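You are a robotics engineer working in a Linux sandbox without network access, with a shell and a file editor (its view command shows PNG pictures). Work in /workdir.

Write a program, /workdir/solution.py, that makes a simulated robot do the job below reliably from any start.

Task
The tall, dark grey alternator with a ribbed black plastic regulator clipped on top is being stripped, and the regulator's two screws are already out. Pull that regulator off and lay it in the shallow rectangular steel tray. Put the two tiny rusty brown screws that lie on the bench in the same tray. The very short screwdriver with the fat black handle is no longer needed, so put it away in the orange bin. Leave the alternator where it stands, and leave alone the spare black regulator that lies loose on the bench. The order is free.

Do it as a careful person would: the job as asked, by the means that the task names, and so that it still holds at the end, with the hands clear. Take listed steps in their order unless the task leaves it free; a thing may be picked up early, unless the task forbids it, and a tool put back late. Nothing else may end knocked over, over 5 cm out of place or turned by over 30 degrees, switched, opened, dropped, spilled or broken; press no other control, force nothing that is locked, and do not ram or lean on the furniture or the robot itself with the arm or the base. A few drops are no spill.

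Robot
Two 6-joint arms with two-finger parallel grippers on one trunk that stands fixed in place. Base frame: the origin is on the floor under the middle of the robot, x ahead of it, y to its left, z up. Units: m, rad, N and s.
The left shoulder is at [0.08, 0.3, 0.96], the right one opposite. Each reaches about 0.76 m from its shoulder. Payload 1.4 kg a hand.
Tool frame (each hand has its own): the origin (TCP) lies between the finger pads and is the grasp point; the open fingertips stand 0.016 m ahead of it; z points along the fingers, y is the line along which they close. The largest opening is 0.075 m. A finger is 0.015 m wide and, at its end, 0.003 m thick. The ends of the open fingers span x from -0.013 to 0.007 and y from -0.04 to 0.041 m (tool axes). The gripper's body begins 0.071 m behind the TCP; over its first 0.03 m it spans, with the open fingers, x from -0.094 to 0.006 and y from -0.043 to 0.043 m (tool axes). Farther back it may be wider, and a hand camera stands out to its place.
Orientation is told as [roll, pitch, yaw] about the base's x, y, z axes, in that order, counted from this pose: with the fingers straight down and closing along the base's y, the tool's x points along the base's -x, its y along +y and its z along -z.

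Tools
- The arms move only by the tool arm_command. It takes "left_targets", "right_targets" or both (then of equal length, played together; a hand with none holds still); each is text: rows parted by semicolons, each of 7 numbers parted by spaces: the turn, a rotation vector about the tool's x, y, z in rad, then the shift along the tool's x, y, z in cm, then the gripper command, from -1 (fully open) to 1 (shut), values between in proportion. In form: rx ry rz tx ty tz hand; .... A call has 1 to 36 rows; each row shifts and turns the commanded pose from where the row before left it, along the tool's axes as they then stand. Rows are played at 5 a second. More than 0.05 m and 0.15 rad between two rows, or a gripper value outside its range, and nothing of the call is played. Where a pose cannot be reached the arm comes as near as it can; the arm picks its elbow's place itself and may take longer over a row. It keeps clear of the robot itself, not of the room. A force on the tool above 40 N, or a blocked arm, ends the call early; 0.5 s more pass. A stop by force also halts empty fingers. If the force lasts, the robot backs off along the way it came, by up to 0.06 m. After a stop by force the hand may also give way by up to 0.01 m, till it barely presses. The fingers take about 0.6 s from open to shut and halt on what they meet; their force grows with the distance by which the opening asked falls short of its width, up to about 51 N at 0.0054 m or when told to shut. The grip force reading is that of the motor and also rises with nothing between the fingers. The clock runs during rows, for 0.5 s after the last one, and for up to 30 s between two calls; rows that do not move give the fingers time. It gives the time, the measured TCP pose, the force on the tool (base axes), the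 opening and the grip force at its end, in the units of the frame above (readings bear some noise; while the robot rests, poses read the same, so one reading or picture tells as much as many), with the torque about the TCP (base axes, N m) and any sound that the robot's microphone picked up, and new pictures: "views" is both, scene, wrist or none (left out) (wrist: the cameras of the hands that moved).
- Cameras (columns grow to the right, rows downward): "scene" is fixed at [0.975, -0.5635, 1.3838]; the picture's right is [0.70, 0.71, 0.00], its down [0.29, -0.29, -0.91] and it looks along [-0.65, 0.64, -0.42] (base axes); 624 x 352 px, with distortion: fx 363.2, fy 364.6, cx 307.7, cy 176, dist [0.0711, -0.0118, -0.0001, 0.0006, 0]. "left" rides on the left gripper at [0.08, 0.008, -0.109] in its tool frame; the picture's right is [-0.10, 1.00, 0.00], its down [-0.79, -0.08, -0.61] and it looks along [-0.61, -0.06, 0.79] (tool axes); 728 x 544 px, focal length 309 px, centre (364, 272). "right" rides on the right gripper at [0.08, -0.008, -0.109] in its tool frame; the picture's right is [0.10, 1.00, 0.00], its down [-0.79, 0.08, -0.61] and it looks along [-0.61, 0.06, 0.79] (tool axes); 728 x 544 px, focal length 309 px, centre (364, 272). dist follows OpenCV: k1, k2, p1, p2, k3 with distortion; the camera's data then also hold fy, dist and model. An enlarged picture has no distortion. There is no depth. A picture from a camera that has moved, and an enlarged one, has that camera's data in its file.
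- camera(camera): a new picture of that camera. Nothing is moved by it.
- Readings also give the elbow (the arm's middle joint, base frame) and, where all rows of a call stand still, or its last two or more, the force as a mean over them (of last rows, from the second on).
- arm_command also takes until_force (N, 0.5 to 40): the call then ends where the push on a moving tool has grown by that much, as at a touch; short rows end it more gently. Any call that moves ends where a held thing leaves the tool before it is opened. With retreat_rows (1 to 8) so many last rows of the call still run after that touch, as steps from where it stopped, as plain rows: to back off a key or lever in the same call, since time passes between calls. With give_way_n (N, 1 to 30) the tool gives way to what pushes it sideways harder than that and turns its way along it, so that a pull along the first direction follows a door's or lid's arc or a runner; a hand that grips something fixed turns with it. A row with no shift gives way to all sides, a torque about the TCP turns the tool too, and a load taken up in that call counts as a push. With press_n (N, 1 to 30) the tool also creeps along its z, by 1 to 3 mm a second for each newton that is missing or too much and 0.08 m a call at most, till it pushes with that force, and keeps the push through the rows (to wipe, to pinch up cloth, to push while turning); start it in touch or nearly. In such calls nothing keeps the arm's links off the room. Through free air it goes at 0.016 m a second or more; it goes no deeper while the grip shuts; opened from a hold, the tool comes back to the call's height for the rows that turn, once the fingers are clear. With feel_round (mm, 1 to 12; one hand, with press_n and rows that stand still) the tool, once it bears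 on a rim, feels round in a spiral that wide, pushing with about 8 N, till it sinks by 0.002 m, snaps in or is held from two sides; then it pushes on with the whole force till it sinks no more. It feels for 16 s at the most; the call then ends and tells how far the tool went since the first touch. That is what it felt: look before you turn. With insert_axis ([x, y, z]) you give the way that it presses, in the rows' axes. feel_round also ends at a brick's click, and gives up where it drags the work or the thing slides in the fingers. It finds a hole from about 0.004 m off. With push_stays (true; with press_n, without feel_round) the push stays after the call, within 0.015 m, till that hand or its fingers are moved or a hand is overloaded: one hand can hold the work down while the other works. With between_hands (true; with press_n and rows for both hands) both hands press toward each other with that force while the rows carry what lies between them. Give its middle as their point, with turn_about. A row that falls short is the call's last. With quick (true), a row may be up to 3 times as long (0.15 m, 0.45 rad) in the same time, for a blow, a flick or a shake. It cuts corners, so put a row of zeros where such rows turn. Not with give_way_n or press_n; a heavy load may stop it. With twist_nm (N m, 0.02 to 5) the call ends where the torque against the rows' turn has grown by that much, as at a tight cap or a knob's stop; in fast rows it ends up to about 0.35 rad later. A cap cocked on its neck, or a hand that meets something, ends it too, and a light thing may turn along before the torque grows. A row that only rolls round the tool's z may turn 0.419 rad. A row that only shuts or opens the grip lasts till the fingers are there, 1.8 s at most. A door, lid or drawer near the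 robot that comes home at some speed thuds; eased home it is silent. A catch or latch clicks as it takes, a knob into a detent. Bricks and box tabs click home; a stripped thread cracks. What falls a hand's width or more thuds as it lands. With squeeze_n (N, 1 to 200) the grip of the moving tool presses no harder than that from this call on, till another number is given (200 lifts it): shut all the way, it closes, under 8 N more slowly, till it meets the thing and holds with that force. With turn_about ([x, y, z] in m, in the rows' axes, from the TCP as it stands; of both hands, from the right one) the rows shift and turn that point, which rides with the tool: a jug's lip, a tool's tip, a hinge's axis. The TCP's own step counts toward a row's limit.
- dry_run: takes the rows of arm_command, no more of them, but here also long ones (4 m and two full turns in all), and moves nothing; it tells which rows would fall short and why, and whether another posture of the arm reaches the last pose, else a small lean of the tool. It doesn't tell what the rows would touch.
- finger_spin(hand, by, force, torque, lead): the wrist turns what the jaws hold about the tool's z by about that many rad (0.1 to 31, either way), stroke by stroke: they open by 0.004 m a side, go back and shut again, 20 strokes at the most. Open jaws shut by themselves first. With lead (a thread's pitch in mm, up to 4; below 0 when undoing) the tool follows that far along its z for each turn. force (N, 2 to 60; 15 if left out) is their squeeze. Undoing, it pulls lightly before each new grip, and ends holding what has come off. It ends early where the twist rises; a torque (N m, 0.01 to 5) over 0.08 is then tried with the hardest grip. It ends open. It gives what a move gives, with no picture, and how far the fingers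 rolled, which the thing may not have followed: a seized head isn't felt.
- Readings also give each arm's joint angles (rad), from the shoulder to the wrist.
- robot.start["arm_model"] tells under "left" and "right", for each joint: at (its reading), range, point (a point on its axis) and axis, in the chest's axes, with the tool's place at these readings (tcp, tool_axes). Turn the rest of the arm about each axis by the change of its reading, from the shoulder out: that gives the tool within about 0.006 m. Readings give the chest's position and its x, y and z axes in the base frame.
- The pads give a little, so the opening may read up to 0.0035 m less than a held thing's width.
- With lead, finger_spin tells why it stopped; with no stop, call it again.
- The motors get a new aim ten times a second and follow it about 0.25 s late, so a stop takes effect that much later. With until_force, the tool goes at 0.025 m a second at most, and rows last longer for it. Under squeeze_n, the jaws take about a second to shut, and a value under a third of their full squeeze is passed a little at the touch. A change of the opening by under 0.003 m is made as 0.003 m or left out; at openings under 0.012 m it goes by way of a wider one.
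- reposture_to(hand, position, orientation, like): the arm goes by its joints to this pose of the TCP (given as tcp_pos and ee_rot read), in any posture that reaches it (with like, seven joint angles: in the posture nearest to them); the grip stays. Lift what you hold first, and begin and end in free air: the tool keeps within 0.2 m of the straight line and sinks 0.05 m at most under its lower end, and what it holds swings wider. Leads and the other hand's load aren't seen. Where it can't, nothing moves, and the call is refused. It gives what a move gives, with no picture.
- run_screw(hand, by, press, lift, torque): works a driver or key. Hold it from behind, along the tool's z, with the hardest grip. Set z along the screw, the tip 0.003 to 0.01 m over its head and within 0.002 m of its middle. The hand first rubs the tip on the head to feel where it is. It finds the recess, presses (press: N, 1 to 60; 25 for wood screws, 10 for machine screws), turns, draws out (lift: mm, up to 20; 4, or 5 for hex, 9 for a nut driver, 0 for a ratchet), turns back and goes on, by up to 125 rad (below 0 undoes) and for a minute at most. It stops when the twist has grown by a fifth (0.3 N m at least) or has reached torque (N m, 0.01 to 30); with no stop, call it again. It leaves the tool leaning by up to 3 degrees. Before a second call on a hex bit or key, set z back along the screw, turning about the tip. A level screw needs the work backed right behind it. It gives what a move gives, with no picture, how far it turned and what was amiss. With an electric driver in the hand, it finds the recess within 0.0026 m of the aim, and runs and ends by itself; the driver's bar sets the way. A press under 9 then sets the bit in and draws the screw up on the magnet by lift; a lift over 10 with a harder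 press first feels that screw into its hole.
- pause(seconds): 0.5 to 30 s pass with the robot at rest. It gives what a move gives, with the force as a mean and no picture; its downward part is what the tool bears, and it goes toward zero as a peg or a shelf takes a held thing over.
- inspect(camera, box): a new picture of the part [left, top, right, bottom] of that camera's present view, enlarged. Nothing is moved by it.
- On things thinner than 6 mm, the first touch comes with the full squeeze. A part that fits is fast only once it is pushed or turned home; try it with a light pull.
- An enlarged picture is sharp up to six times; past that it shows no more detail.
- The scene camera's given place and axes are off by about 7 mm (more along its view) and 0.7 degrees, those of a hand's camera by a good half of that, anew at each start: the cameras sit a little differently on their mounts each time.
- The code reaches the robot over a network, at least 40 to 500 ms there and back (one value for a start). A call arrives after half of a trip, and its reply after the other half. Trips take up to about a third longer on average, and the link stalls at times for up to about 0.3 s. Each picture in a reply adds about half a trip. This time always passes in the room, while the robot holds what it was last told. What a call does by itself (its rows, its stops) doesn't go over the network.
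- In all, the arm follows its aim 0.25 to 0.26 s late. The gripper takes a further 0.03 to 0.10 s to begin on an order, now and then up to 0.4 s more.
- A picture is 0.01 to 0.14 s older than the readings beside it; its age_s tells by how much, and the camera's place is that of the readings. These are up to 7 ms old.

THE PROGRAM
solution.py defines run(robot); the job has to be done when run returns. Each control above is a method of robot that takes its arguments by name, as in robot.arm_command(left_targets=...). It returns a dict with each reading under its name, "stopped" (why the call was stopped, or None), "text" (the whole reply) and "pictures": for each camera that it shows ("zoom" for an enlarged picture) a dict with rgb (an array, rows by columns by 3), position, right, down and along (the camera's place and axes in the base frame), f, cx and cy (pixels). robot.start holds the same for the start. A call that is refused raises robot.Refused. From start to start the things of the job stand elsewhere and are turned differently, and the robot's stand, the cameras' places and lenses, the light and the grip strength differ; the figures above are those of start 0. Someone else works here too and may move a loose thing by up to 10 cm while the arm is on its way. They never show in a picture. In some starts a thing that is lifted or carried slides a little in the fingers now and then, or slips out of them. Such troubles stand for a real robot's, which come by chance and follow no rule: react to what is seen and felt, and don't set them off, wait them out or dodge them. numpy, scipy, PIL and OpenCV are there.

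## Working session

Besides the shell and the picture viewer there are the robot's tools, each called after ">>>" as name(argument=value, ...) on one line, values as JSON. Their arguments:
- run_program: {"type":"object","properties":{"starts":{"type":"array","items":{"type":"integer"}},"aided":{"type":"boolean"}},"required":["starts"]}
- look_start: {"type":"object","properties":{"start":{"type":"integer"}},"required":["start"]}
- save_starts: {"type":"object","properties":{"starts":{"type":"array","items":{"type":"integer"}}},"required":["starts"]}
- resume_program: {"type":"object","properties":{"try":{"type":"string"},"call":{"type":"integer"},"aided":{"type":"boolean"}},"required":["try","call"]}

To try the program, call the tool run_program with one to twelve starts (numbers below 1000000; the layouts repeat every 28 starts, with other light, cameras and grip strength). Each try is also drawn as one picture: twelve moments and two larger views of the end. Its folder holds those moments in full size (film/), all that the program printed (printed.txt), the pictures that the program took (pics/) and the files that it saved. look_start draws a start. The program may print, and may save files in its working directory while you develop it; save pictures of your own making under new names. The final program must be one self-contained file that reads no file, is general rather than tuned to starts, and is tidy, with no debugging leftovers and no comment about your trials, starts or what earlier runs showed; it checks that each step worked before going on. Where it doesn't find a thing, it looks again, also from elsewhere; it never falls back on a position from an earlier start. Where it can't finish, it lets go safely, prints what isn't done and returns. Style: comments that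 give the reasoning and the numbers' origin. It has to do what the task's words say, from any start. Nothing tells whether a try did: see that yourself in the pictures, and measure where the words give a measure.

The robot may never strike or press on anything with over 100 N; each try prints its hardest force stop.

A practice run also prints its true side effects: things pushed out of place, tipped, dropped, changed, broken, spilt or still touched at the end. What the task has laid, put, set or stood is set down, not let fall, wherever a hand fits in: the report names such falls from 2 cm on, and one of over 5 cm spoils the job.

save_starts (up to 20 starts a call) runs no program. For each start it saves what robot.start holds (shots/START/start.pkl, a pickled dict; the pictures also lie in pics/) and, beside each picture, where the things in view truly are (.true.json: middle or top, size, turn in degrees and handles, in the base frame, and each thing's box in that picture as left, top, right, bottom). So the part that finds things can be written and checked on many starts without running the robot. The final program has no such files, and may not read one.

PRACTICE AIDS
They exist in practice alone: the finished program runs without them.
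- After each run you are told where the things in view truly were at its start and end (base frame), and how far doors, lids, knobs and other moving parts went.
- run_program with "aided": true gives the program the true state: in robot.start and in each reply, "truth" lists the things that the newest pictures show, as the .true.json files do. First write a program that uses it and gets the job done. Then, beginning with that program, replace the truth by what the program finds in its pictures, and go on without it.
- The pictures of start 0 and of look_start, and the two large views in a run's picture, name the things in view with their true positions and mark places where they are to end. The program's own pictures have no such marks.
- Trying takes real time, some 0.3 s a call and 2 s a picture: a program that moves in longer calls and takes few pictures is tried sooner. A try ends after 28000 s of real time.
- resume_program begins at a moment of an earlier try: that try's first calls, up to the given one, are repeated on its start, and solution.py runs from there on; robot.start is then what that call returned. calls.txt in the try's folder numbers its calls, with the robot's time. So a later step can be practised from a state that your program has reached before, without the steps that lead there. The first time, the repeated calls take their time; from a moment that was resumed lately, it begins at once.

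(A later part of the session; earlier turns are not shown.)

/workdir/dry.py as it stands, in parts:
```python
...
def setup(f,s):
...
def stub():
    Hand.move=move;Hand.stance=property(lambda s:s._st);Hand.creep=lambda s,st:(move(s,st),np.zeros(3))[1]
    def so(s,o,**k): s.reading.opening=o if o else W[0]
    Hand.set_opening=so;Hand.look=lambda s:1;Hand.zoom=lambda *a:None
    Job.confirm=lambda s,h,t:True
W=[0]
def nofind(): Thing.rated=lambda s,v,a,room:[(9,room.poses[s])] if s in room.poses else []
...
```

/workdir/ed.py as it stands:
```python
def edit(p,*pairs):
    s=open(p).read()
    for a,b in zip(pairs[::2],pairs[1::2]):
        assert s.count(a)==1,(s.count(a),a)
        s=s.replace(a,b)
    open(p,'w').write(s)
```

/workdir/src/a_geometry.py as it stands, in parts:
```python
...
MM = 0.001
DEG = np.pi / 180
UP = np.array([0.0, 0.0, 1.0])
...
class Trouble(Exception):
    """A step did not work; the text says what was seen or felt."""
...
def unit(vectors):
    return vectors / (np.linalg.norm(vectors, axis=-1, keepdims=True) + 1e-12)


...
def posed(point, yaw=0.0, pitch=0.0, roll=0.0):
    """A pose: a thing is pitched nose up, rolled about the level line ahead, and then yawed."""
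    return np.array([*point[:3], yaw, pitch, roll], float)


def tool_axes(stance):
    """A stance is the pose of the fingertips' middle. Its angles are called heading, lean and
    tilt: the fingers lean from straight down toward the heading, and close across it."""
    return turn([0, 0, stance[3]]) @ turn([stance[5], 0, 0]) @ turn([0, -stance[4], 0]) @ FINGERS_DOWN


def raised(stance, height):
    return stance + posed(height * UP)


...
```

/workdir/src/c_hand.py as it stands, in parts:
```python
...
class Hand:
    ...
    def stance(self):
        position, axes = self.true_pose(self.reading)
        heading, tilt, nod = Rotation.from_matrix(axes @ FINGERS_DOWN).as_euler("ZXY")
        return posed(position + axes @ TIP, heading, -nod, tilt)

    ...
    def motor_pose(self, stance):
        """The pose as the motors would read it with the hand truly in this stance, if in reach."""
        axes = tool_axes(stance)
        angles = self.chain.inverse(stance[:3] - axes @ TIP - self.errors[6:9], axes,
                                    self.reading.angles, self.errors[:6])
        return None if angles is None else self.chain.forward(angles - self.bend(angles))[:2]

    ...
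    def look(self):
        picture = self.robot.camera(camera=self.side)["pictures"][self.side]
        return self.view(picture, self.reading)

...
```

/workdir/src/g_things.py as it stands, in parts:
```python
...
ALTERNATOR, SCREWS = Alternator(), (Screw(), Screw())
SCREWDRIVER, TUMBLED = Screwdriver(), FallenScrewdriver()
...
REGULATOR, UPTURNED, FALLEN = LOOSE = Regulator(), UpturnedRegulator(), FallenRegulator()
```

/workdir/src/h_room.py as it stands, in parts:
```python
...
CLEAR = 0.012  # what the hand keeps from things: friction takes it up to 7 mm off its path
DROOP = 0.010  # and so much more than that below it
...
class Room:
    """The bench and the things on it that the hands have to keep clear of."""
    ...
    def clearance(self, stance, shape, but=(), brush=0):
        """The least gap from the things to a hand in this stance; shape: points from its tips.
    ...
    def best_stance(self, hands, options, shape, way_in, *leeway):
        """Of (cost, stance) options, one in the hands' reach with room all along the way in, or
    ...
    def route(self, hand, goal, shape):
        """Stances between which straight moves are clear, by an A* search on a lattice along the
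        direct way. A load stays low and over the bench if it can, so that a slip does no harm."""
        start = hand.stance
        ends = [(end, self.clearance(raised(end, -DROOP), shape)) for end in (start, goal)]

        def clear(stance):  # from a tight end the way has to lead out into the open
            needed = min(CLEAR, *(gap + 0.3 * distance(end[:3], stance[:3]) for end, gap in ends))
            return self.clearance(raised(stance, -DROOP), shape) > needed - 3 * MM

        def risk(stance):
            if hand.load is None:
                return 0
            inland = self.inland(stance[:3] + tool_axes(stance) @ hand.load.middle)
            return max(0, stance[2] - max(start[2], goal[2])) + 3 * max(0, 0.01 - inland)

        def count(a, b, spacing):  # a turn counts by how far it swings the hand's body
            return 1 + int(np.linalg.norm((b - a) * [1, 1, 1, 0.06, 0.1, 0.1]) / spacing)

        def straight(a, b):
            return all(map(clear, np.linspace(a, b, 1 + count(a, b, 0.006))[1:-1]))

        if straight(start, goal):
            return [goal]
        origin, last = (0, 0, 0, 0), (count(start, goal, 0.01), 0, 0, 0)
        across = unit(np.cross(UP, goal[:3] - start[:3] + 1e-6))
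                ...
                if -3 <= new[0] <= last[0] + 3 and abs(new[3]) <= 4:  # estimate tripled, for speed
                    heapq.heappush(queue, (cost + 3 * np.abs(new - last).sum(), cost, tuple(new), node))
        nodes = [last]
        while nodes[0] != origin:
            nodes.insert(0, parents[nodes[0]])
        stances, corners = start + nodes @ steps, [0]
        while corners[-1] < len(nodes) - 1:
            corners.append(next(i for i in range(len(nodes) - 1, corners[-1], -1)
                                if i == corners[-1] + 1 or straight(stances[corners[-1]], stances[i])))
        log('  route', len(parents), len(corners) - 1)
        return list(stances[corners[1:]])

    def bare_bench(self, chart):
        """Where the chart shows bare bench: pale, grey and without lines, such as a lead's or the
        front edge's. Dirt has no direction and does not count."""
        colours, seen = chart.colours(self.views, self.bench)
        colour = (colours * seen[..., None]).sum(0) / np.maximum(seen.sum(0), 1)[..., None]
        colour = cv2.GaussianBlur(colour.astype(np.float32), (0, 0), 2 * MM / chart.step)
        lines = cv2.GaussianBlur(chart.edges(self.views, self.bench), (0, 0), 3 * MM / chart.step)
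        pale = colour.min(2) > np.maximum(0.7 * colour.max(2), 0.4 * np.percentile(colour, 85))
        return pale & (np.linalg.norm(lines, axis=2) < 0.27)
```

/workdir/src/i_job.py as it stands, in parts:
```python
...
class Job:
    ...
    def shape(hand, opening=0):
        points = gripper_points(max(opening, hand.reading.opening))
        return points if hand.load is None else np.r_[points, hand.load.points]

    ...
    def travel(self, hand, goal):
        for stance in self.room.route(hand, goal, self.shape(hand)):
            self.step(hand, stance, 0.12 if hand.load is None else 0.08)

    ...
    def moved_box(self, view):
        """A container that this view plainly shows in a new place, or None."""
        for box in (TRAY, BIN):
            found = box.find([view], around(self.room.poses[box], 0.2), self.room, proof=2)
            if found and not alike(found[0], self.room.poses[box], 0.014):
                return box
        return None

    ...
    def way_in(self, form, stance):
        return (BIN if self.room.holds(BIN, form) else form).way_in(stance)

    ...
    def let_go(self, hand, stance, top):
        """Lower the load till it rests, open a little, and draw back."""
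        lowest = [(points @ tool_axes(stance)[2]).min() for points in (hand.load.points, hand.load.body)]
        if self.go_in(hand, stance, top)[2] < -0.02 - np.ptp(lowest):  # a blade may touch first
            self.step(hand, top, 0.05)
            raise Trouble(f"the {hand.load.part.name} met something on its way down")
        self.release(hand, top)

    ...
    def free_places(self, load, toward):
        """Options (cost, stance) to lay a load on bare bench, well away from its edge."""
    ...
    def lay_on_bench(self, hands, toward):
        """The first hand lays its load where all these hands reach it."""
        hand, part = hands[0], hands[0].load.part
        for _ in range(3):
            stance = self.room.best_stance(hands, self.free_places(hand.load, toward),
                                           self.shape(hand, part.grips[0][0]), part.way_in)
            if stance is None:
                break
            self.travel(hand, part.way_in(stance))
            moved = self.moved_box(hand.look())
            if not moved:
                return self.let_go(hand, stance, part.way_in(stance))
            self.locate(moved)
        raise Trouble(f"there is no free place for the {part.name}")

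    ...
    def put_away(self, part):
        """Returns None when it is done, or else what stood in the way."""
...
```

```bash
cd /workdir; ls runs | tail -20; ls runs/036_start23 runs/036_start23/film; cat runs/036_start23/log.txt | cut -c1-200; cat runs/036_start23/printed.txt
```

```text
027_start18
027_start19
027_start20
027_start21
027_start22
028_start23
028_start24
028_start25
028_start26
028_start27
029_start0
030_start24
031_start24
032_start24
033_start24
034_start24
035_start23
036_start23
037_start23
038_start23
runs/036_start23:
calls.txt
data.pkl
film
film.png
log.txt
look01.pkl
look02.pkl
look03.pkl
pics
printed.txt
solution.py
state190.pkl
state195.pkl

runs/036_start23/film:
00_319s.png
01_319s.png
02_319s.png
03_336s.png
04_336s.png
05_336s.png
06_336s.png
07_336s.png
08_336s.png
09_341s.png
10_341s.png
11_341s.png
RES ['028_start23', '190', 'SCREWDRIVER', 'drop', '165', 'stop']
STATE 190 advance screwdriver
  stance right (array([ 579.4, -246.6,  890. ,    0.2,   28.4,    0. ]), 'room 5.8')
  route 114 3
   step right [522.2 -45.1 919.    3.5  37.3  -1.1] [-1.7  0.3 -9.5] 25.7 [8.9 8.6 1.4]
DROP at [ 556.6 -170.8  969.1]
   step right [ 569.5 -211.5  985.9   -1.8   29.9   -0.2] [-13.   40.6 -16.2] 37.7 [-0.8 -0.3 -0.5]
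TROUBLE the screwdriver slipped out of the fingers
STATE 195 fell
  stance right (array([ 523. , -203.4,  989.2,   44.6,   25. ,    0. ]), 'room 51.0')
   step right [ 523.  -203.4  989.2   44.6   25.     0. ] [1.  1.  3.4] 0.0 [-7.4 -0.7 -3.5]
   look01 right
  stance right (array([ 519.7, -180.3,  992.8,   14.6,   20. ,    0. ]), 'room 51.4')
   step right [ 519.7 -180.3  992.8   14.6   20.     0. ] [ 1.6 -2.6  3.7] 75.0 [ 0.9 -1.4  0.9]
   look02 right
  stance right (array([ 511.3, -158.5,  989.2,  -15.4,   25. ,    0. ]), 'room 47.1')
   step right [ 511.3 -158.5  989.2  -15.4   25.     0. ] [ 1.5 -1.5 -6.7] 75.0 [ 0.  -0.3 -0.4]
   look03 right
  find steel tray 3 0.58 [ 611 -122  894] [0 0 0] | 0.58 [ 611 -122  894] [0 0 0] | 0.24 [ 595 -122  894] [0 0 0]
  find orange bin 3 0.61 [ 592 -247  941] [0 0 0] | 0.61 [ 592 -247  941] [0 0 0] | 0.24 [ 539 -247  941] [0 0 0]
['028_start23', '190', 'SCREWDRIVER', 'drop', '165', 'stop']
DROP at [ 556.6 -170.8  969.1]
```

View /workdir/runs/036_start23/film.png

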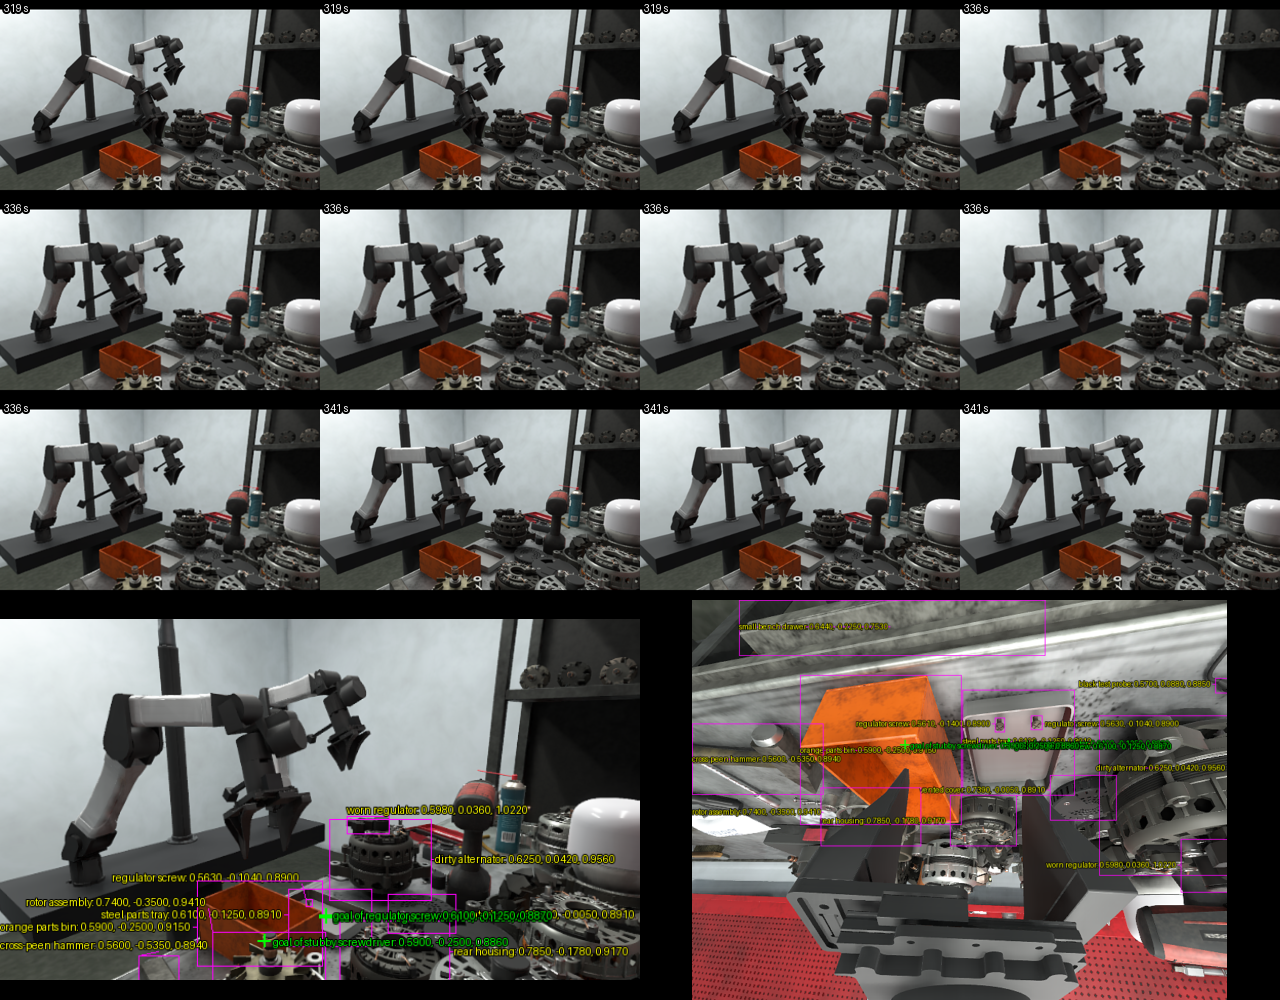

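```bash
cd /workdir; for r in 031_start24 032_start24 033_start24 034_start24 035_start23 037_start23 038_start23; do echo "== $r"; grep -E "RES|DROP|step|TROUBLE|STOPPED" runs/$r/log.txt | cut -c1-150; done; cat runs/031_start24/calls.txt | tail -22 | cut -c1-220
```

```text
== 031_start24
RES ['028_start24', '151', 'SCREWDRIVER', 'drop', '100', 'stop']
   step right [459.7 -53.1 932.7  -8.1  29.1  -0.9] [ -2.7   0.4 -11.1] 25.7 [-6.  -3.3 -4.4]
DROP at [ 477.8 -116.7  937.9]
   step right [ 507.1 -204.4  986.2   -1.5   22.6   -0.2] [-30.5  86.9 -47.4] 37.7 [ 0.4  1.6 -2.3]
TROUBLE the right hand was stopped: dev drop
   step right [442.3 -75.3 997.7  62.9  20.    0. ] [ 2.  -4.3 -0.7] 6.2 [-7.2 -3.6 -5.3]
   step right [427.9 -62.3 997.7  32.9  20.    0. ] [ 1.4 -2.5 -8.1] 6.2 [3.7 1.7 1.4]
   step right [421.9 -43.7 997.7   2.9  20.    0. ] [ 0.9 -2.7 -0.6] 6.2 [-5.2 -5.4 -5.4]
== 032_start24
RES ['028_start24', '151', 'SCREWDRIVER', 'drop', '150', 'stop']
   step right [459.7 -53.1 932.7  -8.1  29.1  -0.9] [ -3.2   0.  -13.7] 25.7 [-0.8  0.3 -3.4]
DROP at [ 492.  -160.2  959.9]
   step right [ 507.1 -204.4  986.2   -1.5   22.6   -0.2] [-15.   44.  -26.1] 37.7 [-0.2  0.8 -2.2]
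TROUBLE the screwdriver slipped out of the fingers
   step right [ 468.8 -188.   997.7   47.8   20.     0. ] [-0.2  1.1  0.2] 0.0 [-6.5 -0.5 -3.2]
   step right [ 466.9 -168.9 1000.6   17.8   15.     0. ] [ 1.4 -2.3  2.5] 75.0 [-1.  -0.4 -0.9]
   step right [ 457.2 -152.2  997.7  -12.2   20.     0. ] [ 2.2 -1.8 -6.1] 75.0 [-0.9 -1.8 -1.5]
== 033_start24
RES ['028_start24', '151', 'SCREWDRIVER', 'drop', '175', 'stop']
   step right [459.7 -53.1 932.7  -8.1  29.1  -0.9] [ -2.9   0.9 -12.4] 25.7 [-1.3 -0.2 -3.3]
DROP at [ 500.  -182.3  978.3]
   step right [ 507.1 -204.4  986.2   -1.5   22.6   -0.2] [-6.9 22.6 -7.7] 37.7 [ 0.   0.7 -0.3]
TROUBLE the screwdriver slipped out of the fingers
   step right [ 475.3 -208.5  997.7   44.9   20.     0. ] [ 0.4  1.1 -6. ] 0.0 [-6.7 -0.1 -4.3]
   step right [ 474.4 -189.3 1000.6   14.9   15.     0. ] [ 1.1 -2.1  1.6] 75.0 [-4.  -1.6 -3.3]
   step right [ 465.6 -172.2  997.7  -15.1   20.     0. ] [ 2.4 -2.2 -5. ] 75.0 [9.2 2.5 3.9]
== 034_start24
RES ['028_start24', '151', 'SCREWDRIVER', 'drop', '200', 'stop']
   step right [459.7 -53.1 932.7  -8.1  29.1  -0.9] [ -1.7   1.1 -10.6] 25.7 [ 1.8  2.6 -1.6]
   step right [ 507.1 -204.4  986.2   -1.5   22.6   -0.2] [-1.   1.9 -1.6] 25.7 [-10.5  -2.9  -5.4]
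DROP at [ 506.3 -203.5  985. ]
   step right [ 521.1 -248.9  982.     0.5   20.6    0. ] [-14.8  45.4   3. ] 37.7 [-2.6 -0.1 -1. ]
TROUBLE the screwdriver slipped out of the fingers
   step right [ 480.3 -229.   997.7   42.1   20.     0. ] [ 0.7  1.4 -5.7] 0.0 [-3.7  0.8 -3.7]
   step right [ 480.3 -209.7 1000.6   12.1   15.     0. ] [ 1.1 -2.1  1.4] 75.0 [-10.7  -4.   -5.3]
   step right [ 472.4 -192.2  997.7  -17.9   20.     0. ] [ 2.8 -1.8 -6.1] 75.0 [-1.7 -2.1 -1.2]
== 035_start23
RES ['028_start23', '190', 'SCREWDRIVER', 'drop', '125', 'stop']
   step right [522.2 -45.1 919.    3.5  37.3  -1.1] [ -1.    0.2 -10.1] 25.7 [6.3 5.9 0.9]
DROP at [ 545.7 -136.3  943.4]
   step right [ 569.5 -211.5  985.9   -1.8   29.9   -0.2] [-23.3  75.3 -41.8] 37.7 [ 0.   0.2 -1.4]
TROUBLE the screwdriver slipped out of the fingers
   step right [ 515.6 -170.7  989.2   48.7   25.     0. ] [-0.6  1.4  2.5] 0.0 [-10.   -1.4  -5.2]
   step right [ 510.7 -147.9  992.8   18.7   20.     0. ] [ 1.4 -2.6  3.1] 75.0 [-0.6 -1.4  0.5]
   step right [ 500.7 -126.7  989.2  -11.3   25.     0. ] [ 2.5 -0.6 -5.3] 75.0 [4.  1.9 1.9]
== 037_start23
RES ['028_start23', '190', 'SCREWDRIVER', 'drop', '188', 'stop']
   step right [522.2 -45.1 919.    3.5  37.3  -1.1] [-1.3 -0.3 -9.5] 25.7 [9.6 8.6 1.3]
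DROP at [ 562.3 -191.4  977.9]
   step right [ 569.5 -211.5  985.9   -1.8   29.9   -0.2] [-7.4 20.1 -7.6] 37.7 [2.5 0.3 2.3]
TROUBLE the screwdriver slipped out of the fingers
   step right [ 527.6 -222.5  989.2   42.2   25.     0. ] [1.4 2.  0.5] 0.0 [-1.7 -0.3 -0.7]
   step right [ 516.5 -201.1  989.2   12.2   25.     0. ] [ 1.8 -2.3 -5.5] 75.0 [-3.2 -2.  -1.7]
   step right [ 517.7 -177.1  989.2  -17.8   25.     0. ] [ 0.9 -2.4  2.8] 75.0 [-8.6 -4.5 -5.3]
== 038_start23
RES ['028_start23', '133', 'SCREWDRIVER', 'drop', '200', 'stop']
   step left [515.  106.2 910.7   9.6  39.2   0.1] [ 2.4  0.5 -4.9] 25.2 [ 7.6 -3.6  0.9]
   step left [507.5  88.  911.3 -51.1  39.9   0.1] [-2.2 -1.2  1.2] 25.2 [1.9 0.1 0.5]
DROP at [504.1  84.8 912.5]
   step left [501.9  -5.4 914.2 -54.   43.    0. ] [ 3.5 88.  -0.7] 37.2 [-2.6  0.4  0. ]
TROUBLE the screwdriver slipped out of the fingers
   step left [ 351.4  304.4 1075.8    1.9   26.5    0.1] [ 0.4 -2.9 -3.9] 0.0 [-0.5 -1.3 -2.8]
   step right [480.7  28.2 979.6  71.4  35.    0. ] [ 3.1 -3.9  4.4] 74.9 [-2.7 -2.6 -0.8]
   step right [459.6  51.6 984.7  41.4  30.    0. ] [ 2.5 -2.6  2.9] 74.9 [-5.9 -6.5 -4.6]
   step right [439.1  75.5 979.6  11.4  35.    0. ] [ 1.9 -1.8  1.7] 74.9 [-1.7 -2.5 -2. ]
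141 268.7 s camera
142 271.9 s arm_command
143 272.9 s arm_command
144 273.8 s arm_command
145 274.7 s arm_command
146 275.5 s arm_command
147 276.4 s arm_command
148 277.3 s arm_command
149 278.1 s arm_command
150 279.8 s arm_command
151 281.3 s arm_command
152 283.8 s arm_command
153 285.4 s arm_command
154 287.1 s arm_command
155 288.2 s pause
156 289.9 s arm_command
157 293.1 s arm_command
158 293.3 s camera
159 295.5 s arm_command
160 295.6 s camera
161 297.8 s arm_command
162 297.9 s camera
```

View /workdir/runs/031_start24/film.png

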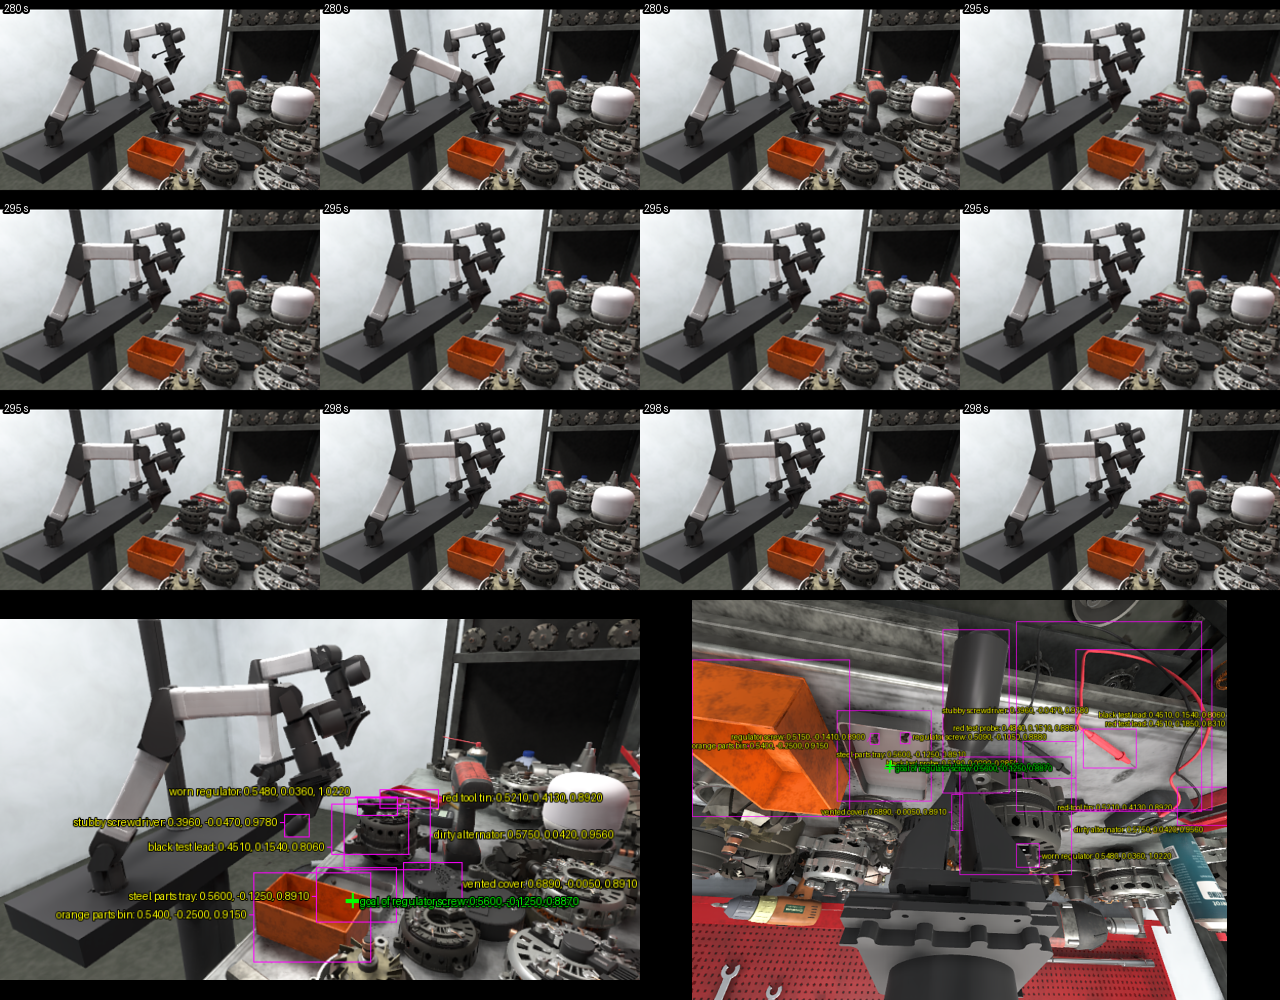

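```bash
cd /workdir; cp -r src old/src_ctx8a; cat t32.py; cat t33.py; cat t9.py; cat load.py; cat dry.py; cat ed.py
```

```text
# screwdriver finder test
exec(open('t9.py').read())
def setup(run):
    r=getroom(run)
    global log
    log=lambda *a:None
    for t in (TRAY,BIN,SEATED):
        f=t.find(r.views,WHOLE_BENCH,r,.4)
        if f:r.note(t,f[0])
    return r
def show(t,vs,area,r):
    t0=time.time();f=t.rated(vs,area,r)
    out=[];
    for q,p in f:
        if all(distance(p[:3],o[1][:3])>.025 for o in out): out.append((q,p))
    print('   ',t.name[:4],len(vs),' | '.join('%.2f %s %s'%(q,np.round(p[:3]*1e3).astype(int),np.round(p[3:5]/DEG).astype(int)) for q,p in out[:3]),'%.1fs'%(time.time()-t0));return f
CASES=[('027_start21',[(28,29,30),(31,32,33)],(460,-200)),('028_start25',[(28,29,30)],(565,-180)),('020_start14',[(28,29,30),(32,33,34)],(520,-130)),
('016_start7',[(39,40,41)],(580,-190)),('017_start12',[(32,33,34),(36,37,38)],(470,-220)),('028_start24',[(1,2,3),(7,8,9)],(480,-100))]
if __name__=='__main__':
  for run,sets,xy in CASES:
    r=setup(run);print(run);show(SCREWDRIVER,r.views,WHOLE_BENCH,r)
    for ns in sets:
        vs=looks(run,*ns)
        for b in (TRAY,BIN):
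            for p in b.find(vs,around(r.poses[b],.2),r,1.6)[:1]: r.note(b,p)
        for t in (SCREWDRIVER,TUMBLED): show(t,vs,around(np.array(xy)*MM),r)
exec(open('t32.py').read().split("if __name__")[0])
def crop(v,pose,r,t=SCREWDRIVER,w=3*MM):
    poses=pose[None];axis,ray=turned([(1,0,0)],poses),unit(poses[:,None,:3]-v.place);side=unit(np.cross(axis,ray))
    st,sh,P=t.contrast(v,poses,w,r,True)
    c=v.pixels(pose[:3]);k=distance(v.place,pose[:3])/v.focal/(.4*MM)
    M=np.array([[-k,0,160+k*c[0]],[0,-k,160+k*c[1]]])
    im=cv2.warpAffine((255*(v.rgb/255)**.7).astype(np.uint8)[...,::-1],M,(320,320),flags=cv2.INTER_CUBIC)
    for p,s,o in zip(v.pixels(P[0]),st[0],sh[0]):
        q=M@np.r_[p,1];cv2.circle(im,(int(q[0]),int(q[1])),1,(255,0,0) if not o else (0,int(255*max(s,0)),int(255*(1-max(s,0)))),-1)
    cv2.putText(im,'%.2f'%((st*sh).sum()/max(sh.sum(),1)),(3,15),0,.5,(0,255,255));return im
ims=[]
for run,ns,t,p in [('028_start24',(23,24,25),SCREWDRIVER,(572,236,894,0,0)),('028_start25',(28,29,30),TUMBLED,(631,-136,889,11,0)),('020_start14',(28,29,30),TUMBLED,(523,-102,894,2,0)),('027_start21',(28,29,30),TUMBLED,(454,-184,931,-68,-76))]:
    r=setup(run);vs=looks(run,*ns) if run!='028_start24' else looks(run,24,25,26)
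    p=posed(np.array(p[:3])*MM,p[3]*DEG,p[4]*DEG);p,q=t.fit(vs,p,r);print(q,p[:3]*1e3,p[3:]/DEG)
    ims+=[crop(v,p,r,t) for v in vs]
mont(ims,4,'v/a.png')
exec(open('load.py').read())
def getroom(run):
    d=pickle.load(open(glob.glob(f'runs/{run}')[0]+'/data.pkl','rb'));vs=[unpack(x) for x in d['survey']]
    r=Room.__new__(Room);P=d['points'];r.bench=d['bench'];r.front=np.percentile(P[:,0],2);r.first_views=r.views=vs;r.poses={};r.posts={}
    return r
def looks(run,*ns): return [unpack(pickle.load(open(glob.glob(f'runs/{run}/[lz]oo[km]{n:02d}.pkl')[0],'rb'))) for n in ns]
import glob,pickle,time,sys,json
for f in sorted(glob.glob('/workdir/src/*.py'))+['/workdir/dev.py']: exec(compile(open(f).read(),f,'exec'))
log=print
class Fake: pass
def fake(s=0):
    rb=Fake();rb.start=pickle.load(open(f'/workdir/shots/{s}/start.pkl','rb'));return rb
def ortho(v,pose,xs,ys,z,res,gamma=0.6):
    X,Y=np.meshgrid(np.arange(xs[1],xs[0],-res),np.arange(ys[1],ys[0],-res),indexing='ij')
    P=placed(np.stack([X,Y,0*X+z],-1).reshape(-1,3)*MM,pose).reshape(X.shape+(3,))
    im=(255*(sample(v.rgb,v.pixels(P))/255)**gamma).astype(np.uint8)[...,::-1].copy()
    st=10 if res<0.5 else 50
    for x in range(-900,900,st):
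        r=int((xs[1]-x)/res);c=int((ys[1]-x)/res)
        for y in range(-900,900,st): cv2.circle(im,(int((ys[1]-y)/res),r),1,(0,255,255),-1)
        cv2.putText(im,str(x),(0,r),0,.35,(0,255,255));cv2.putText(im,str(x),(c,10),0,.35,(0,255,255))
    return im
def draw(v,lines,pose,im=None,col=(0,255,0),gamma=.6,flip=True):
    if im is None: im=(255*(v.rgb/255)**gamma).astype(np.uint8)[...,::-1].copy()
    for l in lines:
        px=v.pixels(placed(np.array(l),pose))
        cv2.polylines(im,[np.round(np.clip(px,-2000,2000)*8).astype(np.int32)],False,col,1,cv2.LINE_AA,3)
    return im[::-1,::-1].copy() if flip else im
def mont(ims,cols,out,sc=1):
    H=max(i.shape[0] for i in ims);W=max(i.shape[1] for i in ims)
    ims=[np.pad(i,((0,H-i.shape[0]),(0,W-i.shape[1]),(0,0))) for i in ims]
    while len(ims)%cols: ims.append(ims[0]*0)
    m=np.vstack([np.hstack(ims[i:i+cols]) for i in range(0,len(ims),cols)])
    cv2.imwrite(out,m if sc==1 else cv2.resize(m,None,fx=sc,fy=sc,interpolation=cv2.INTER_AREA))
# offline check of planning with a kinematic stand-in for the robot
exec(open('load.py').read())
def setup(f,s):
    D=pickle.load(open(f,'rb'));rb=fake(s);job=Job(rb);P=D['points'];S=[unpack(v) for v in D['survey']]
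    P=P[on_bench(P,MM)]
    if 'balanced' not in D:
        for V in(S[:7],S[7:]):
            c=colour_at(V,P)
            for v in V: v.rgb=np.clip(v.rgb*(c.mean()/c),0,255).astype(np.uint8)
    job.room=Room(P,S)
    for t in (TRAY,BIN,SEATED,SCREWDRIVER,*SCREWS): job.room.note(t,t.find(S,WHOLE_BENCH,job.room,.7)[0])
    for h,m in zip(job.hands,(-1,1)):
        h.home=np.r_[.35,-.3*m,1.07,0,22*DEG,0];h.move(h.home)
    return job
def move(self,stance,speed=0,**o):
    ax=tool_axes(stance);a=self.chain.inverse(stance[:3]-ax@TIP,ax,self.reading.angles)
    if a is None: raise Trouble('no reach')
    self.reading.angles=a;self._st=np.array(stance);return {'stopped':None}
def stub():
    Hand.move=move;Hand.stance=property(lambda s:s._st);Hand.creep=lambda s,st:(move(s,st),np.zeros(3))[1]
    def so(s,o,**k): s.reading.opening=o if o else W[0]
    Hand.set_opening=so;Hand.look=lambda s:1;Hand.zoom=lambda *a:None
    Job.confirm=lambda s,h,t:True
W=[0]
def nofind(): Thing.rated=lambda s,v,a,room:[(9,room.poses[s])] if s in room.poses else []
if __name__=='__main__':
  stub();s=int(sys.argv[1]);job=setup(sorted(glob.glob(f'runs/*_start{s}/data.pkl'))[-1],s);nofind()
  for w,p in zip((.009,.009,.026,.04),(*SCREWS,SCREWDRIVER,REGULATOR)):
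    W[0]=w;t0=time.time();print(job.put_away(p));print('time %.1f'%(time.time()-t0))
  job.park()
def edit(p,*pairs):
    s=open(p).read()
    for a,b in zip(pairs[::2],pairs[1::2]):
        assert s.count(a)==1,(s.count(a),a)
        s=s.replace(a,b)
    open(p,'w').write(s)
```

```bash
cd /workdir; cat > /tmp/e.py <<'EOF'
exec(open('ed.py').read())
edit('src/h_room.py',
'''        direct way. A load stays low and over the bench if it can, so that a slip does no harm."""
''','''        direct way."""
''',
'''        def risk(stance):
            if hand.load is None:
                return 0
            inland = self.inland(stance[:3] + tool_axes(stance) @ hand.load.middle)
            return max(0, stance[2] - max(start[2], goal[2])) + 3 * max(0, 0.01 - inland)
''','''        def risk(stance):
            """A thing that slips bounces about as far as it falls: so a load is carried low, and
            that far from the bench's edge, up to where the clutter begins."""
            if hand.load is None:
                return 0
            middle = stance[:3] + tool_axes(stance) @ hand.load.middle
            wanted = min(0.025 + middle[2] - self.bench, 0.11)
            return stance[2] - min(start[2], goal[2]) + max(0, wanted - self.inland(middle))
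''',
'''        def straight(a, b):
            return all(map(clear, np.linspace(a, b, 1 + count(a, b, 0.006))[1:-1]))

        if straight(start, goal):
            return [goal]
''','''        def may_cut(way):
            line = np.linspace(way[0], way[-1], 1 + count(way[0], way[-1], 0.006))
            more = np.mean(list(map(risk, line))) - np.mean(list(map(risk, way)))
            return len(way) == 2 or more < 0.004 and all(map(clear, line[1:-1]))

''',
'''                                if i == corners[-1] + 1 or straight(stances[corners[-1]], stances[i])))
''','''                                if may_cut(stances[corners[-1]:i + 1])))
''')
EOF
python3 /tmp/e.py; cat > t34.py <<'EOF'
exec(open('dry.py').read().split("if __name__")[0])
stub();s=int(sys.argv[1]);job=setup(sorted(glob.glob(f'runs/*_start{s}/data.pkl'))[-1],s);nofind()
rt=Room.route
log=lambda *a:(print(*a) if 'route' in a[0] and P[0] or 'TROUBLE' in a[0] else None)
P=[0]
def route(self,hand,goal,shape):
    P[0]=hand.load is not None;t0=time.time();r=rt(self,hand,goal,shape)
    if P[0]:
        print(hand.side,hand.load.part.name,'%.1fs'%(time.time()-t0),'front %.0f'%(self.front*1e3))
        for st in [hand.stance]+r: print('     ',np.r_[(st[:3]+tool_axes(st)@hand.load.middle)*1e3,st[3:5]/DEG].round())
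    return r
Room.route=route
for w,p in zip((.009,.009,.026,.04),(*SCREWS,SCREWDRIVER,REGULATOR)):
    W[0]=w;t0=time.time();print(job.put_away(p),'time %.1f'%(time.time()-t0))
EOF
python3 t34.py 23 2>&1 | tail -60
```

```text
  find steel tray 14 0.39 [ 613 -121  894] [0 0 0] | 0.20 [ 584 -122  894] [0 0 0] | 0.20 [ 549 -122  894] [0 0 0]
  find orange bin 14 0.23 [ 596 -247  941] [0 0 0] | 0.14 [ 579 -150  941] [0 0 0] | 0.11 [ 653 -250  941] [-3  0  0]
  find regulator on the alternator 14 0.23 [ 587   38 1016] [13  0  0] | 0.09 [ 715 -261 1014] [-28   0   0]
  find screwdriver 14 0.56 [633 243 889] [2 0 0] | 0.38 [ 602 -186  889] [2 0 0] | 0.30 [666 174 889] [-84   0   0]
  find screw 14 0.91 [509 -91 881] [0 0 0] | 0.91 [512 -90 877] [0 0 0] | 0.71 [ 510 -177  881] [0 0 0]
  find screw 14 0.71 [ 510 -177  881] [0 0 0] | 0.69 [ 513 -177  877] [0 0 0] | 0.35 [481 103 877] [0 0 0]
  route 174 3
right screw 0.3s front 494
      [509. -91. 913.  25.  33.]
      [ 543. -117.  930.   11.   33.]
      [ 549. -122.  921.    8.   33.]
      [ 570. -138.  925.    0.   33.]
None time 2.5
  route 410 2
right screw 0.8s front 494
      [ 510. -177.  905.  -55.   51.]
      [ 533. -147.  924.  -32.   43.]
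      [ 565. -106.  927.    0.   31.]
None time 4.5
  route 25270 3
left screwdriver 66.4s front 494
      [613. 242. 924.   2.  30.]
      [506.  95. 925.  10.  38.]
      [469. -15. 925. -10.  44.]
      [493. -35. 925. -10.  44.]
  route 6679 7
right screwdriver 19.6s front 494
      [519. -45. 924. -10.  30.]
      [547. -67. 942.  -9.  30.]
      [574. -88. 930.  -7.  30.]
      [ 596. -162.  951.   -4.   30.]
      [ 599. -171.  974.   -3.   30.]
      [ 603. -220.  987.   -1.   30.]
      [ 609. -238.  982.   -0.   30.]
      [ 580. -247.  982.   -0.   30.]
None time 100.7
  route 6945 4
right regulator 25.3s front 494
      [ 610.   43. 1058.   13.   62.]
      [ 623.  -43. 1065.    6.   54.]
      [ 626.  -67. 1038.    4.   52.]
      [629. -82. 967.   3.  51.]
      [ 634. -121.  938.    0.   47.]
None time 32.5
```

```bash
cd /workdir; cat > /tmp/e.py <<'EOF'
s=open('src/h_room.py').read()
a=s.index('    def route(self');b=s.index('    def bare_bench')
s=s[:a]+s[b:]+'''

class Route:
    """A clear way for a hand from where it is to a goal."""
    weights = np.array([1, 1, 1, 0.06, 0.1, 0.1])  # a turn counts by how far it swings the body

    def __init__(self, room, hand, goal, shape):
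        self.room, self.hand, self.shape = room, hand, shape
        self.ends = np.array([hand.stance, goal])
        self.gaps = [room.clearance(raised(end, -DROOP), shape) for end in self.ends]

    def length(self, move):
        return np.linalg.norm(move * self.weights, axis=-1)

    def usable(self, stance):
        """From a tight end the way has to lead out into the open."""
        needed = min(CLEAR, *(self.gaps + 0.3 * np.linalg.norm((self.ends - stance)[:, :3], axis=1)))
        return (stance[2] > self.ends[:, 2].min() - MM
                and self.room.clearance(raised(stance, -DROOP), self.shape) > needed - 3 * MM
                and self.hand.motor_pose(stance) is not None)

    def inland(self, stance):
        return self.room.inland(stance[:3] + tool_axes(stance) @ self.hand.load.middle)

    def risk(self, stance):
        """A thing that slips bounces about as far as it falls. So a load is carried low, and that
        far from the bench's edge, up to the middle of the containers."""
        if self.hand.load is None:
            return 0
        height = stance[2] - self.room.bench
        return height + 2 * max(0, min(0.03 + height, 0.11) - self.inland(stance))

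    def search(self):
        """A* on a lattice of 1 cm along the direct way; a load keeps over the bench if it can."""
        start, goal = self.ends
        origin, last = (0, 0, 0, 0), (1 + int(self.length(goal - start) / 0.01), 0, 0, 0)
        across = unit(np.cross(UP, goal[:3] - start[:3] + 1e-6))
        steps = np.array([(goal - start) / last[0], posed(0.01 * across), posed(0.01 * UP),
                          posed((0, 0, 0), 15 * DEG)])
        queue, parents = [(0, 0, origin, None)], {}
        while last not in parents:
            if not queue or len(parents) > 30000:
                raise Trouble(f"the {self.hand.side} hand finds no clear way")
            _, cost, node, parent = heapq.heappop(queue)
            if node in parents:
                continue
            parents[node], stance = parent, start + node @ steps
            if node != origin and not self.usable(stance):
                continue
            cost += 1
            if self.hand.load is not None:
                cost += max(0, stance[2] - self.ends[:, 2].max(), 0.03 - 3 * self.inland(stance)) / 0.01
            for new in node + np.r_[np.eye(4, dtype=int), -np.eye(4, dtype=int)]:
                if -3 <= new[0] <= last[0] + 3 and abs(new[3]) <= 4:  # estimate tripled, for speed
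                    heapq.heappush(queue, (cost + 3 * np.abs(new - last).sum(), cost, tuple(new), node))
        nodes = [last]
        while nodes[0] != origin:
            nodes.insert(0, parents[nodes[0]])
        log('  route', len(parents))
        return start + nodes @ steps

    def relax(self, way):
        """Lets the way give to the risk like a rubber band, bent no tighter than some 2 cm."""
        moves = np.r_[np.eye(6)[:4], -np.eye(6)[:4]] * 4 * MM / self.weights
        for _, i in itertools.product(range(25), range(1, len(way) - 1)):
            def strain(stance):
                return self.risk(stance) + 60 * (self.length(way[[i - 1, i + 1]] - stance) ** 2).sum()

            better = [stance for stance in way[i] + moves if strain(stance) < strain(way[i])]
            way[i] = next(filter(self.usable, sorted(better, key=strain)), way[i])

    def may_cut(self, way):
        line = np.linspace(way[0], way[-1], 2 + int(self.length(way[-1] - way[0]) / 0.006))
        more = np.mean(list(map(self.risk, line))) - np.mean(list(map(self.risk, way)))
        return len(way) == 2 or more < 0.008 and all(map(self.usable, line[1:-1]))

    def corners(self):
        """The stances between which the hand goes straight."""
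        way, corners = self.search(), []
        if self.hand.load is not None:
            self.relax(way)
        while len(way) > 1:
            way = way[next(i for i in range(len(way) - 1, 0, -1) if self.may_cut(way[:i + 1])):]
            corners.append(way[0])
        return corners
'''
open('src/h_room.py','w').write(s)
exec(open('ed.py').read())
edit('src/i_job.py','self.room.route(hand, goal, self.shape(hand))','Route(self.room, hand, goal, self.shape(hand)).corners()',
'''        hand, part = hands[0], hands[0].load.part
        for _ in range(3):
            stance = self.room.best_stance(hands, self.free_places(hand.load, toward),
                                           self.shape(hand, part.grips[0][0]), part.way_in)
            if stance is None:
                break
            self.travel(hand, part.way_in(stance))
            moved = self.moved_box(hand.look())
            if not moved:
                return self.let_go(hand, stance, part.way_in(stance))
''','''        hand, part = hands[0], hands[0].load.part
        above = functools.partial(raised, height=0.03)
        for _ in range(3):
            stance = self.room.best_stance(hands, self.free_places(hand.load, toward),
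                                           self.shape(hand, part.grips[0][0]), above)
            if stance is None:
                break
            self.travel(hand, above(stance))
            moved = self.moved_box(hand.look())
            if not moved:
                return self.let_go(hand, stance, above(stance))
''')
edit('t34.py','rt=Room.route','rt=Route.corners','def route(self,hand,goal,shape):\n    P[0]=hand.load is not None;t0=time.time();r=rt(self,hand,goal,shape)','def route(self):\n    hand=self.hand;P[0]=hand.load is not None;t0=time.time();r=rt(self)','self.front','self.room.front','Room.route=route','Route.corners=route')
EOF
python3 /tmp/e.py; python3 t34.py 23 2>&1 | tail -n +7
```

```text
  route 22
right screw 0.4s front 494
      [509. -91. 913.  25.  33.]
      [ 529. -107.  919.   17.   33.]
      [ 556. -112.  913.   14.   33.]
      [ 570. -138.  925.    0.   33.]
None time 3.1
  route 26
right screw 0.8s front 494
      [ 510. -177.  905.  -55.   51.]
      [ 519. -165.  906.  -46.   48.]
      [ 523. -159.  916.  -41.   46.]
      [ 552. -153.  922.  -36.   44.]
      [ 565. -141.  918.  -27.   41.]
      [ 567. -124.  917.  -10.   36.]
      [ 565. -112.  913.   -4.   33.]
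      [ 565. -106.  927.    0.   31.]
None time 4.9
  route 1273
left screwdriver 6.7s front 494
      [613. 242. 924.   2.  30.]
      [539. 134. 925.  -4.  37.]
      [523. 114. 925.  11.  37.]
      [507.  75. 926.  28.  39.]
      [505.  60. 926.  27.  40.]
      [507.  18. 922.  37.  42.]
      [498.  12. 922.  18.  42.]
      [498.   7. 922.  14.  42.]
      [499.  -2. 942.  10.  43.]
      [498. -23. 942.   5.  44.]
      [504. -30. 942.   2.  44.]
      [505. -35. 922.   1.  44.]
      [514. -37. 922. -10.  44.]
      [520. -40. 926. -10.  44.]
  route 63
right screwdriver 2.2s front 494
      [519. -45. 924. -10.  30.]
      [531. -45. 926. -10.  30.]
      [546. -54. 933. -10.  30.]
      [571. -68. 930.  -9.  30.]
      [ 591. -164.  937.   -4.   30.]
      [ 602. -173.  969.   -4.   30.]
      [ 601. -183.  980.   -3.   30.]
      [ 608. -219.  977.   -1.   30.]
      [ 601. -238.  972.   -0.   30.]
      [ 580. -247.  982.   -0.   30.]
None time 25.8
  route 500
right regulator 3.2s front 494
      [ 610.   43. 1058.   13.   62.]
      [ 617.   -0. 1064.    9.   58.]
      [ 624.  -51. 1052.    6.   53.]
      [ 625.  -59. 1046.    5.   53.]
      [626. -67. 946.   4.  52.]
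      [ 634. -121.  938.    0.   47.]
None time 10.4
```

```bash
cd /workdir; sed -i 's/more < 0.008 and/more < 0.015 and/' src/h_room.py; (python3 t34.py 24 2>&1 | tail -n +7 > /tmp/a.txt &  python3 t34.py 27 2>&1 | tail -n +7 > /tmp/b.txt; wait); paste /tmp/a.txt /tmp/b.txt | expand -t 50
```

```text
  route 26                                          route 18
right screw 0.4s front 436                        right screw 0.7s front 386
      [461. -70. 918. -20.  33.]                        [396. -76. 925.  34.  21.]
      [465. -74. 920. -20.  33.]                        [ 408. -106.  927.   27.   21.]
      [494. -78. 925. -18.  33.]                        [ 426. -127.  929.   19.   21.]
      [ 509. -133.  921.   -2.   33.]                   [ 460. -169.  928.    7.   21.]
      [ 510. -141.  930.    0.   33.]                   [ 457. -194.  934.    0.   21.]
None time 2.2                                     None time 2.1
  route 16                                          route 9
right screw 0.3s front 436                        right screw 0.3s front 386
      [ 455. -118.  914.    5.   33.]                   [ 397. -126.  925.   27.   21.]
      [ 463. -116.  915.    4.   33.]                   [ 416. -135.  927.   21.   21.]
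      [ 492. -115.  925.    3.   33.]                   [ 443. -140.  928.   17.   21.]
      [ 505. -110.  916.    1.   33.]                   [ 457. -158.  925.    4.   21.]
      [ 506. -109.  930.    0.   33.]                   [ 456. -162.  934.    0.   21.]
None time 1.8                                     None time 1.7
  route 999                                         route 974
left screwdriver 6.1s front 436                   left screwdriver 5.7s front 386
      [570. 236. 929.   0.  30.]                        [520. 183. 933.   0.  30.]
      [460. 117. 930.  -5.  37.]                        [407.  64. 934.  -5.  37.]
      [453. 112. 930. -13.  38.]                        [400.  59. 934. -13.  38.]
      [455. 107. 930. -35.  38.]                        [399.  37. 934. -40.  39.]
      [456. 103. 930. -43.  38.]                        [389. -20. 931. -53.  41.]
      [441.  42. 929. -53.  41.]                        [390. -38. 931. -54.  42.]
      [442.  24. 929. -53.  42.]                        [402. -67. 931. -51.  43.]
      [443.  16. 937. -53.  42.]                        [412. -96. 935. -10.  44.]
      [444.  11. 929. -54.  42.]                    route 95
      [450.  -5. 927. -54.  43.]                  right screwdriver 2.3s front 386
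      [455. -24. 927. -40.  44.]                        [412. -96. 931. -10.  34.]
      [460. -44. 931. -10.  44.]                        [ 439. -109.  940.  -10.   33.]
  route 91                                              [ 469. -141.  942.   -8.   30.]
right screwdriver 2.3s front 436                        [ 489. -222.  959.   11.   22.]
      [460. -44. 929. -10.  30.]                        [ 496. -231.  978.   12.   21.]
      [479. -53. 934. -10.  30.]                        [ 498. -240.  990.   12.   20.]
      [494. -62. 937.  -9.  29.]                        [ 497. -245.  993.    5.   19.]
      [ 514. -116.  935.   -7.   27.]                   [ 497. -272.  994.   -1.   17.]
      [ 539. -169.  958.   11.   24.]                   [ 494. -294.  986.    0.   15.]
      [ 545. -178.  980.   11.   23.]                   [ 473. -303. 1001.    0.   14.]
      [ 548. -187.  983.   12.   23.]             None time 28.8
      [ 547. -192.  986.    5.   23.]               route 444
      [ 548. -214.  987.   -2.   22.]             right regulator 3.1s front 386
      [ 545. -241.  978.   -1.   20.]                   [ 501.  -15. 1065.   12.   40.]
      [ 524. -250.  992.   -0.   20.]                   [ 508.  -61. 1071.    8.   40.]
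None time 26.5                                          [ 515. -108. 1062.    5.   40.]
  route 488                                             [ 516. -116. 1056.    5.   40.]
right regulator 3.2s front 436                          [ 517. -120. 1022.    4.   40.]
      [ 552.   37. 1062.   12.   52.]                   [ 522. -155.  940.    2.   40.]
      [ 557.    9. 1068.    9.   49.]                   [ 525. -178.  938.    0.   40.]
      [ 564.  -44. 1062.    6.   45.]             None time 6.7
      [ 566.  -60. 1056.    5.   43.]             
      [ 567.  -68. 1023.    4.   42.]             
      [571. -92. 947.   2.  40.]                  
      [ 575. -125.  943.    0.   37.]             
None time 8.6                                     
```

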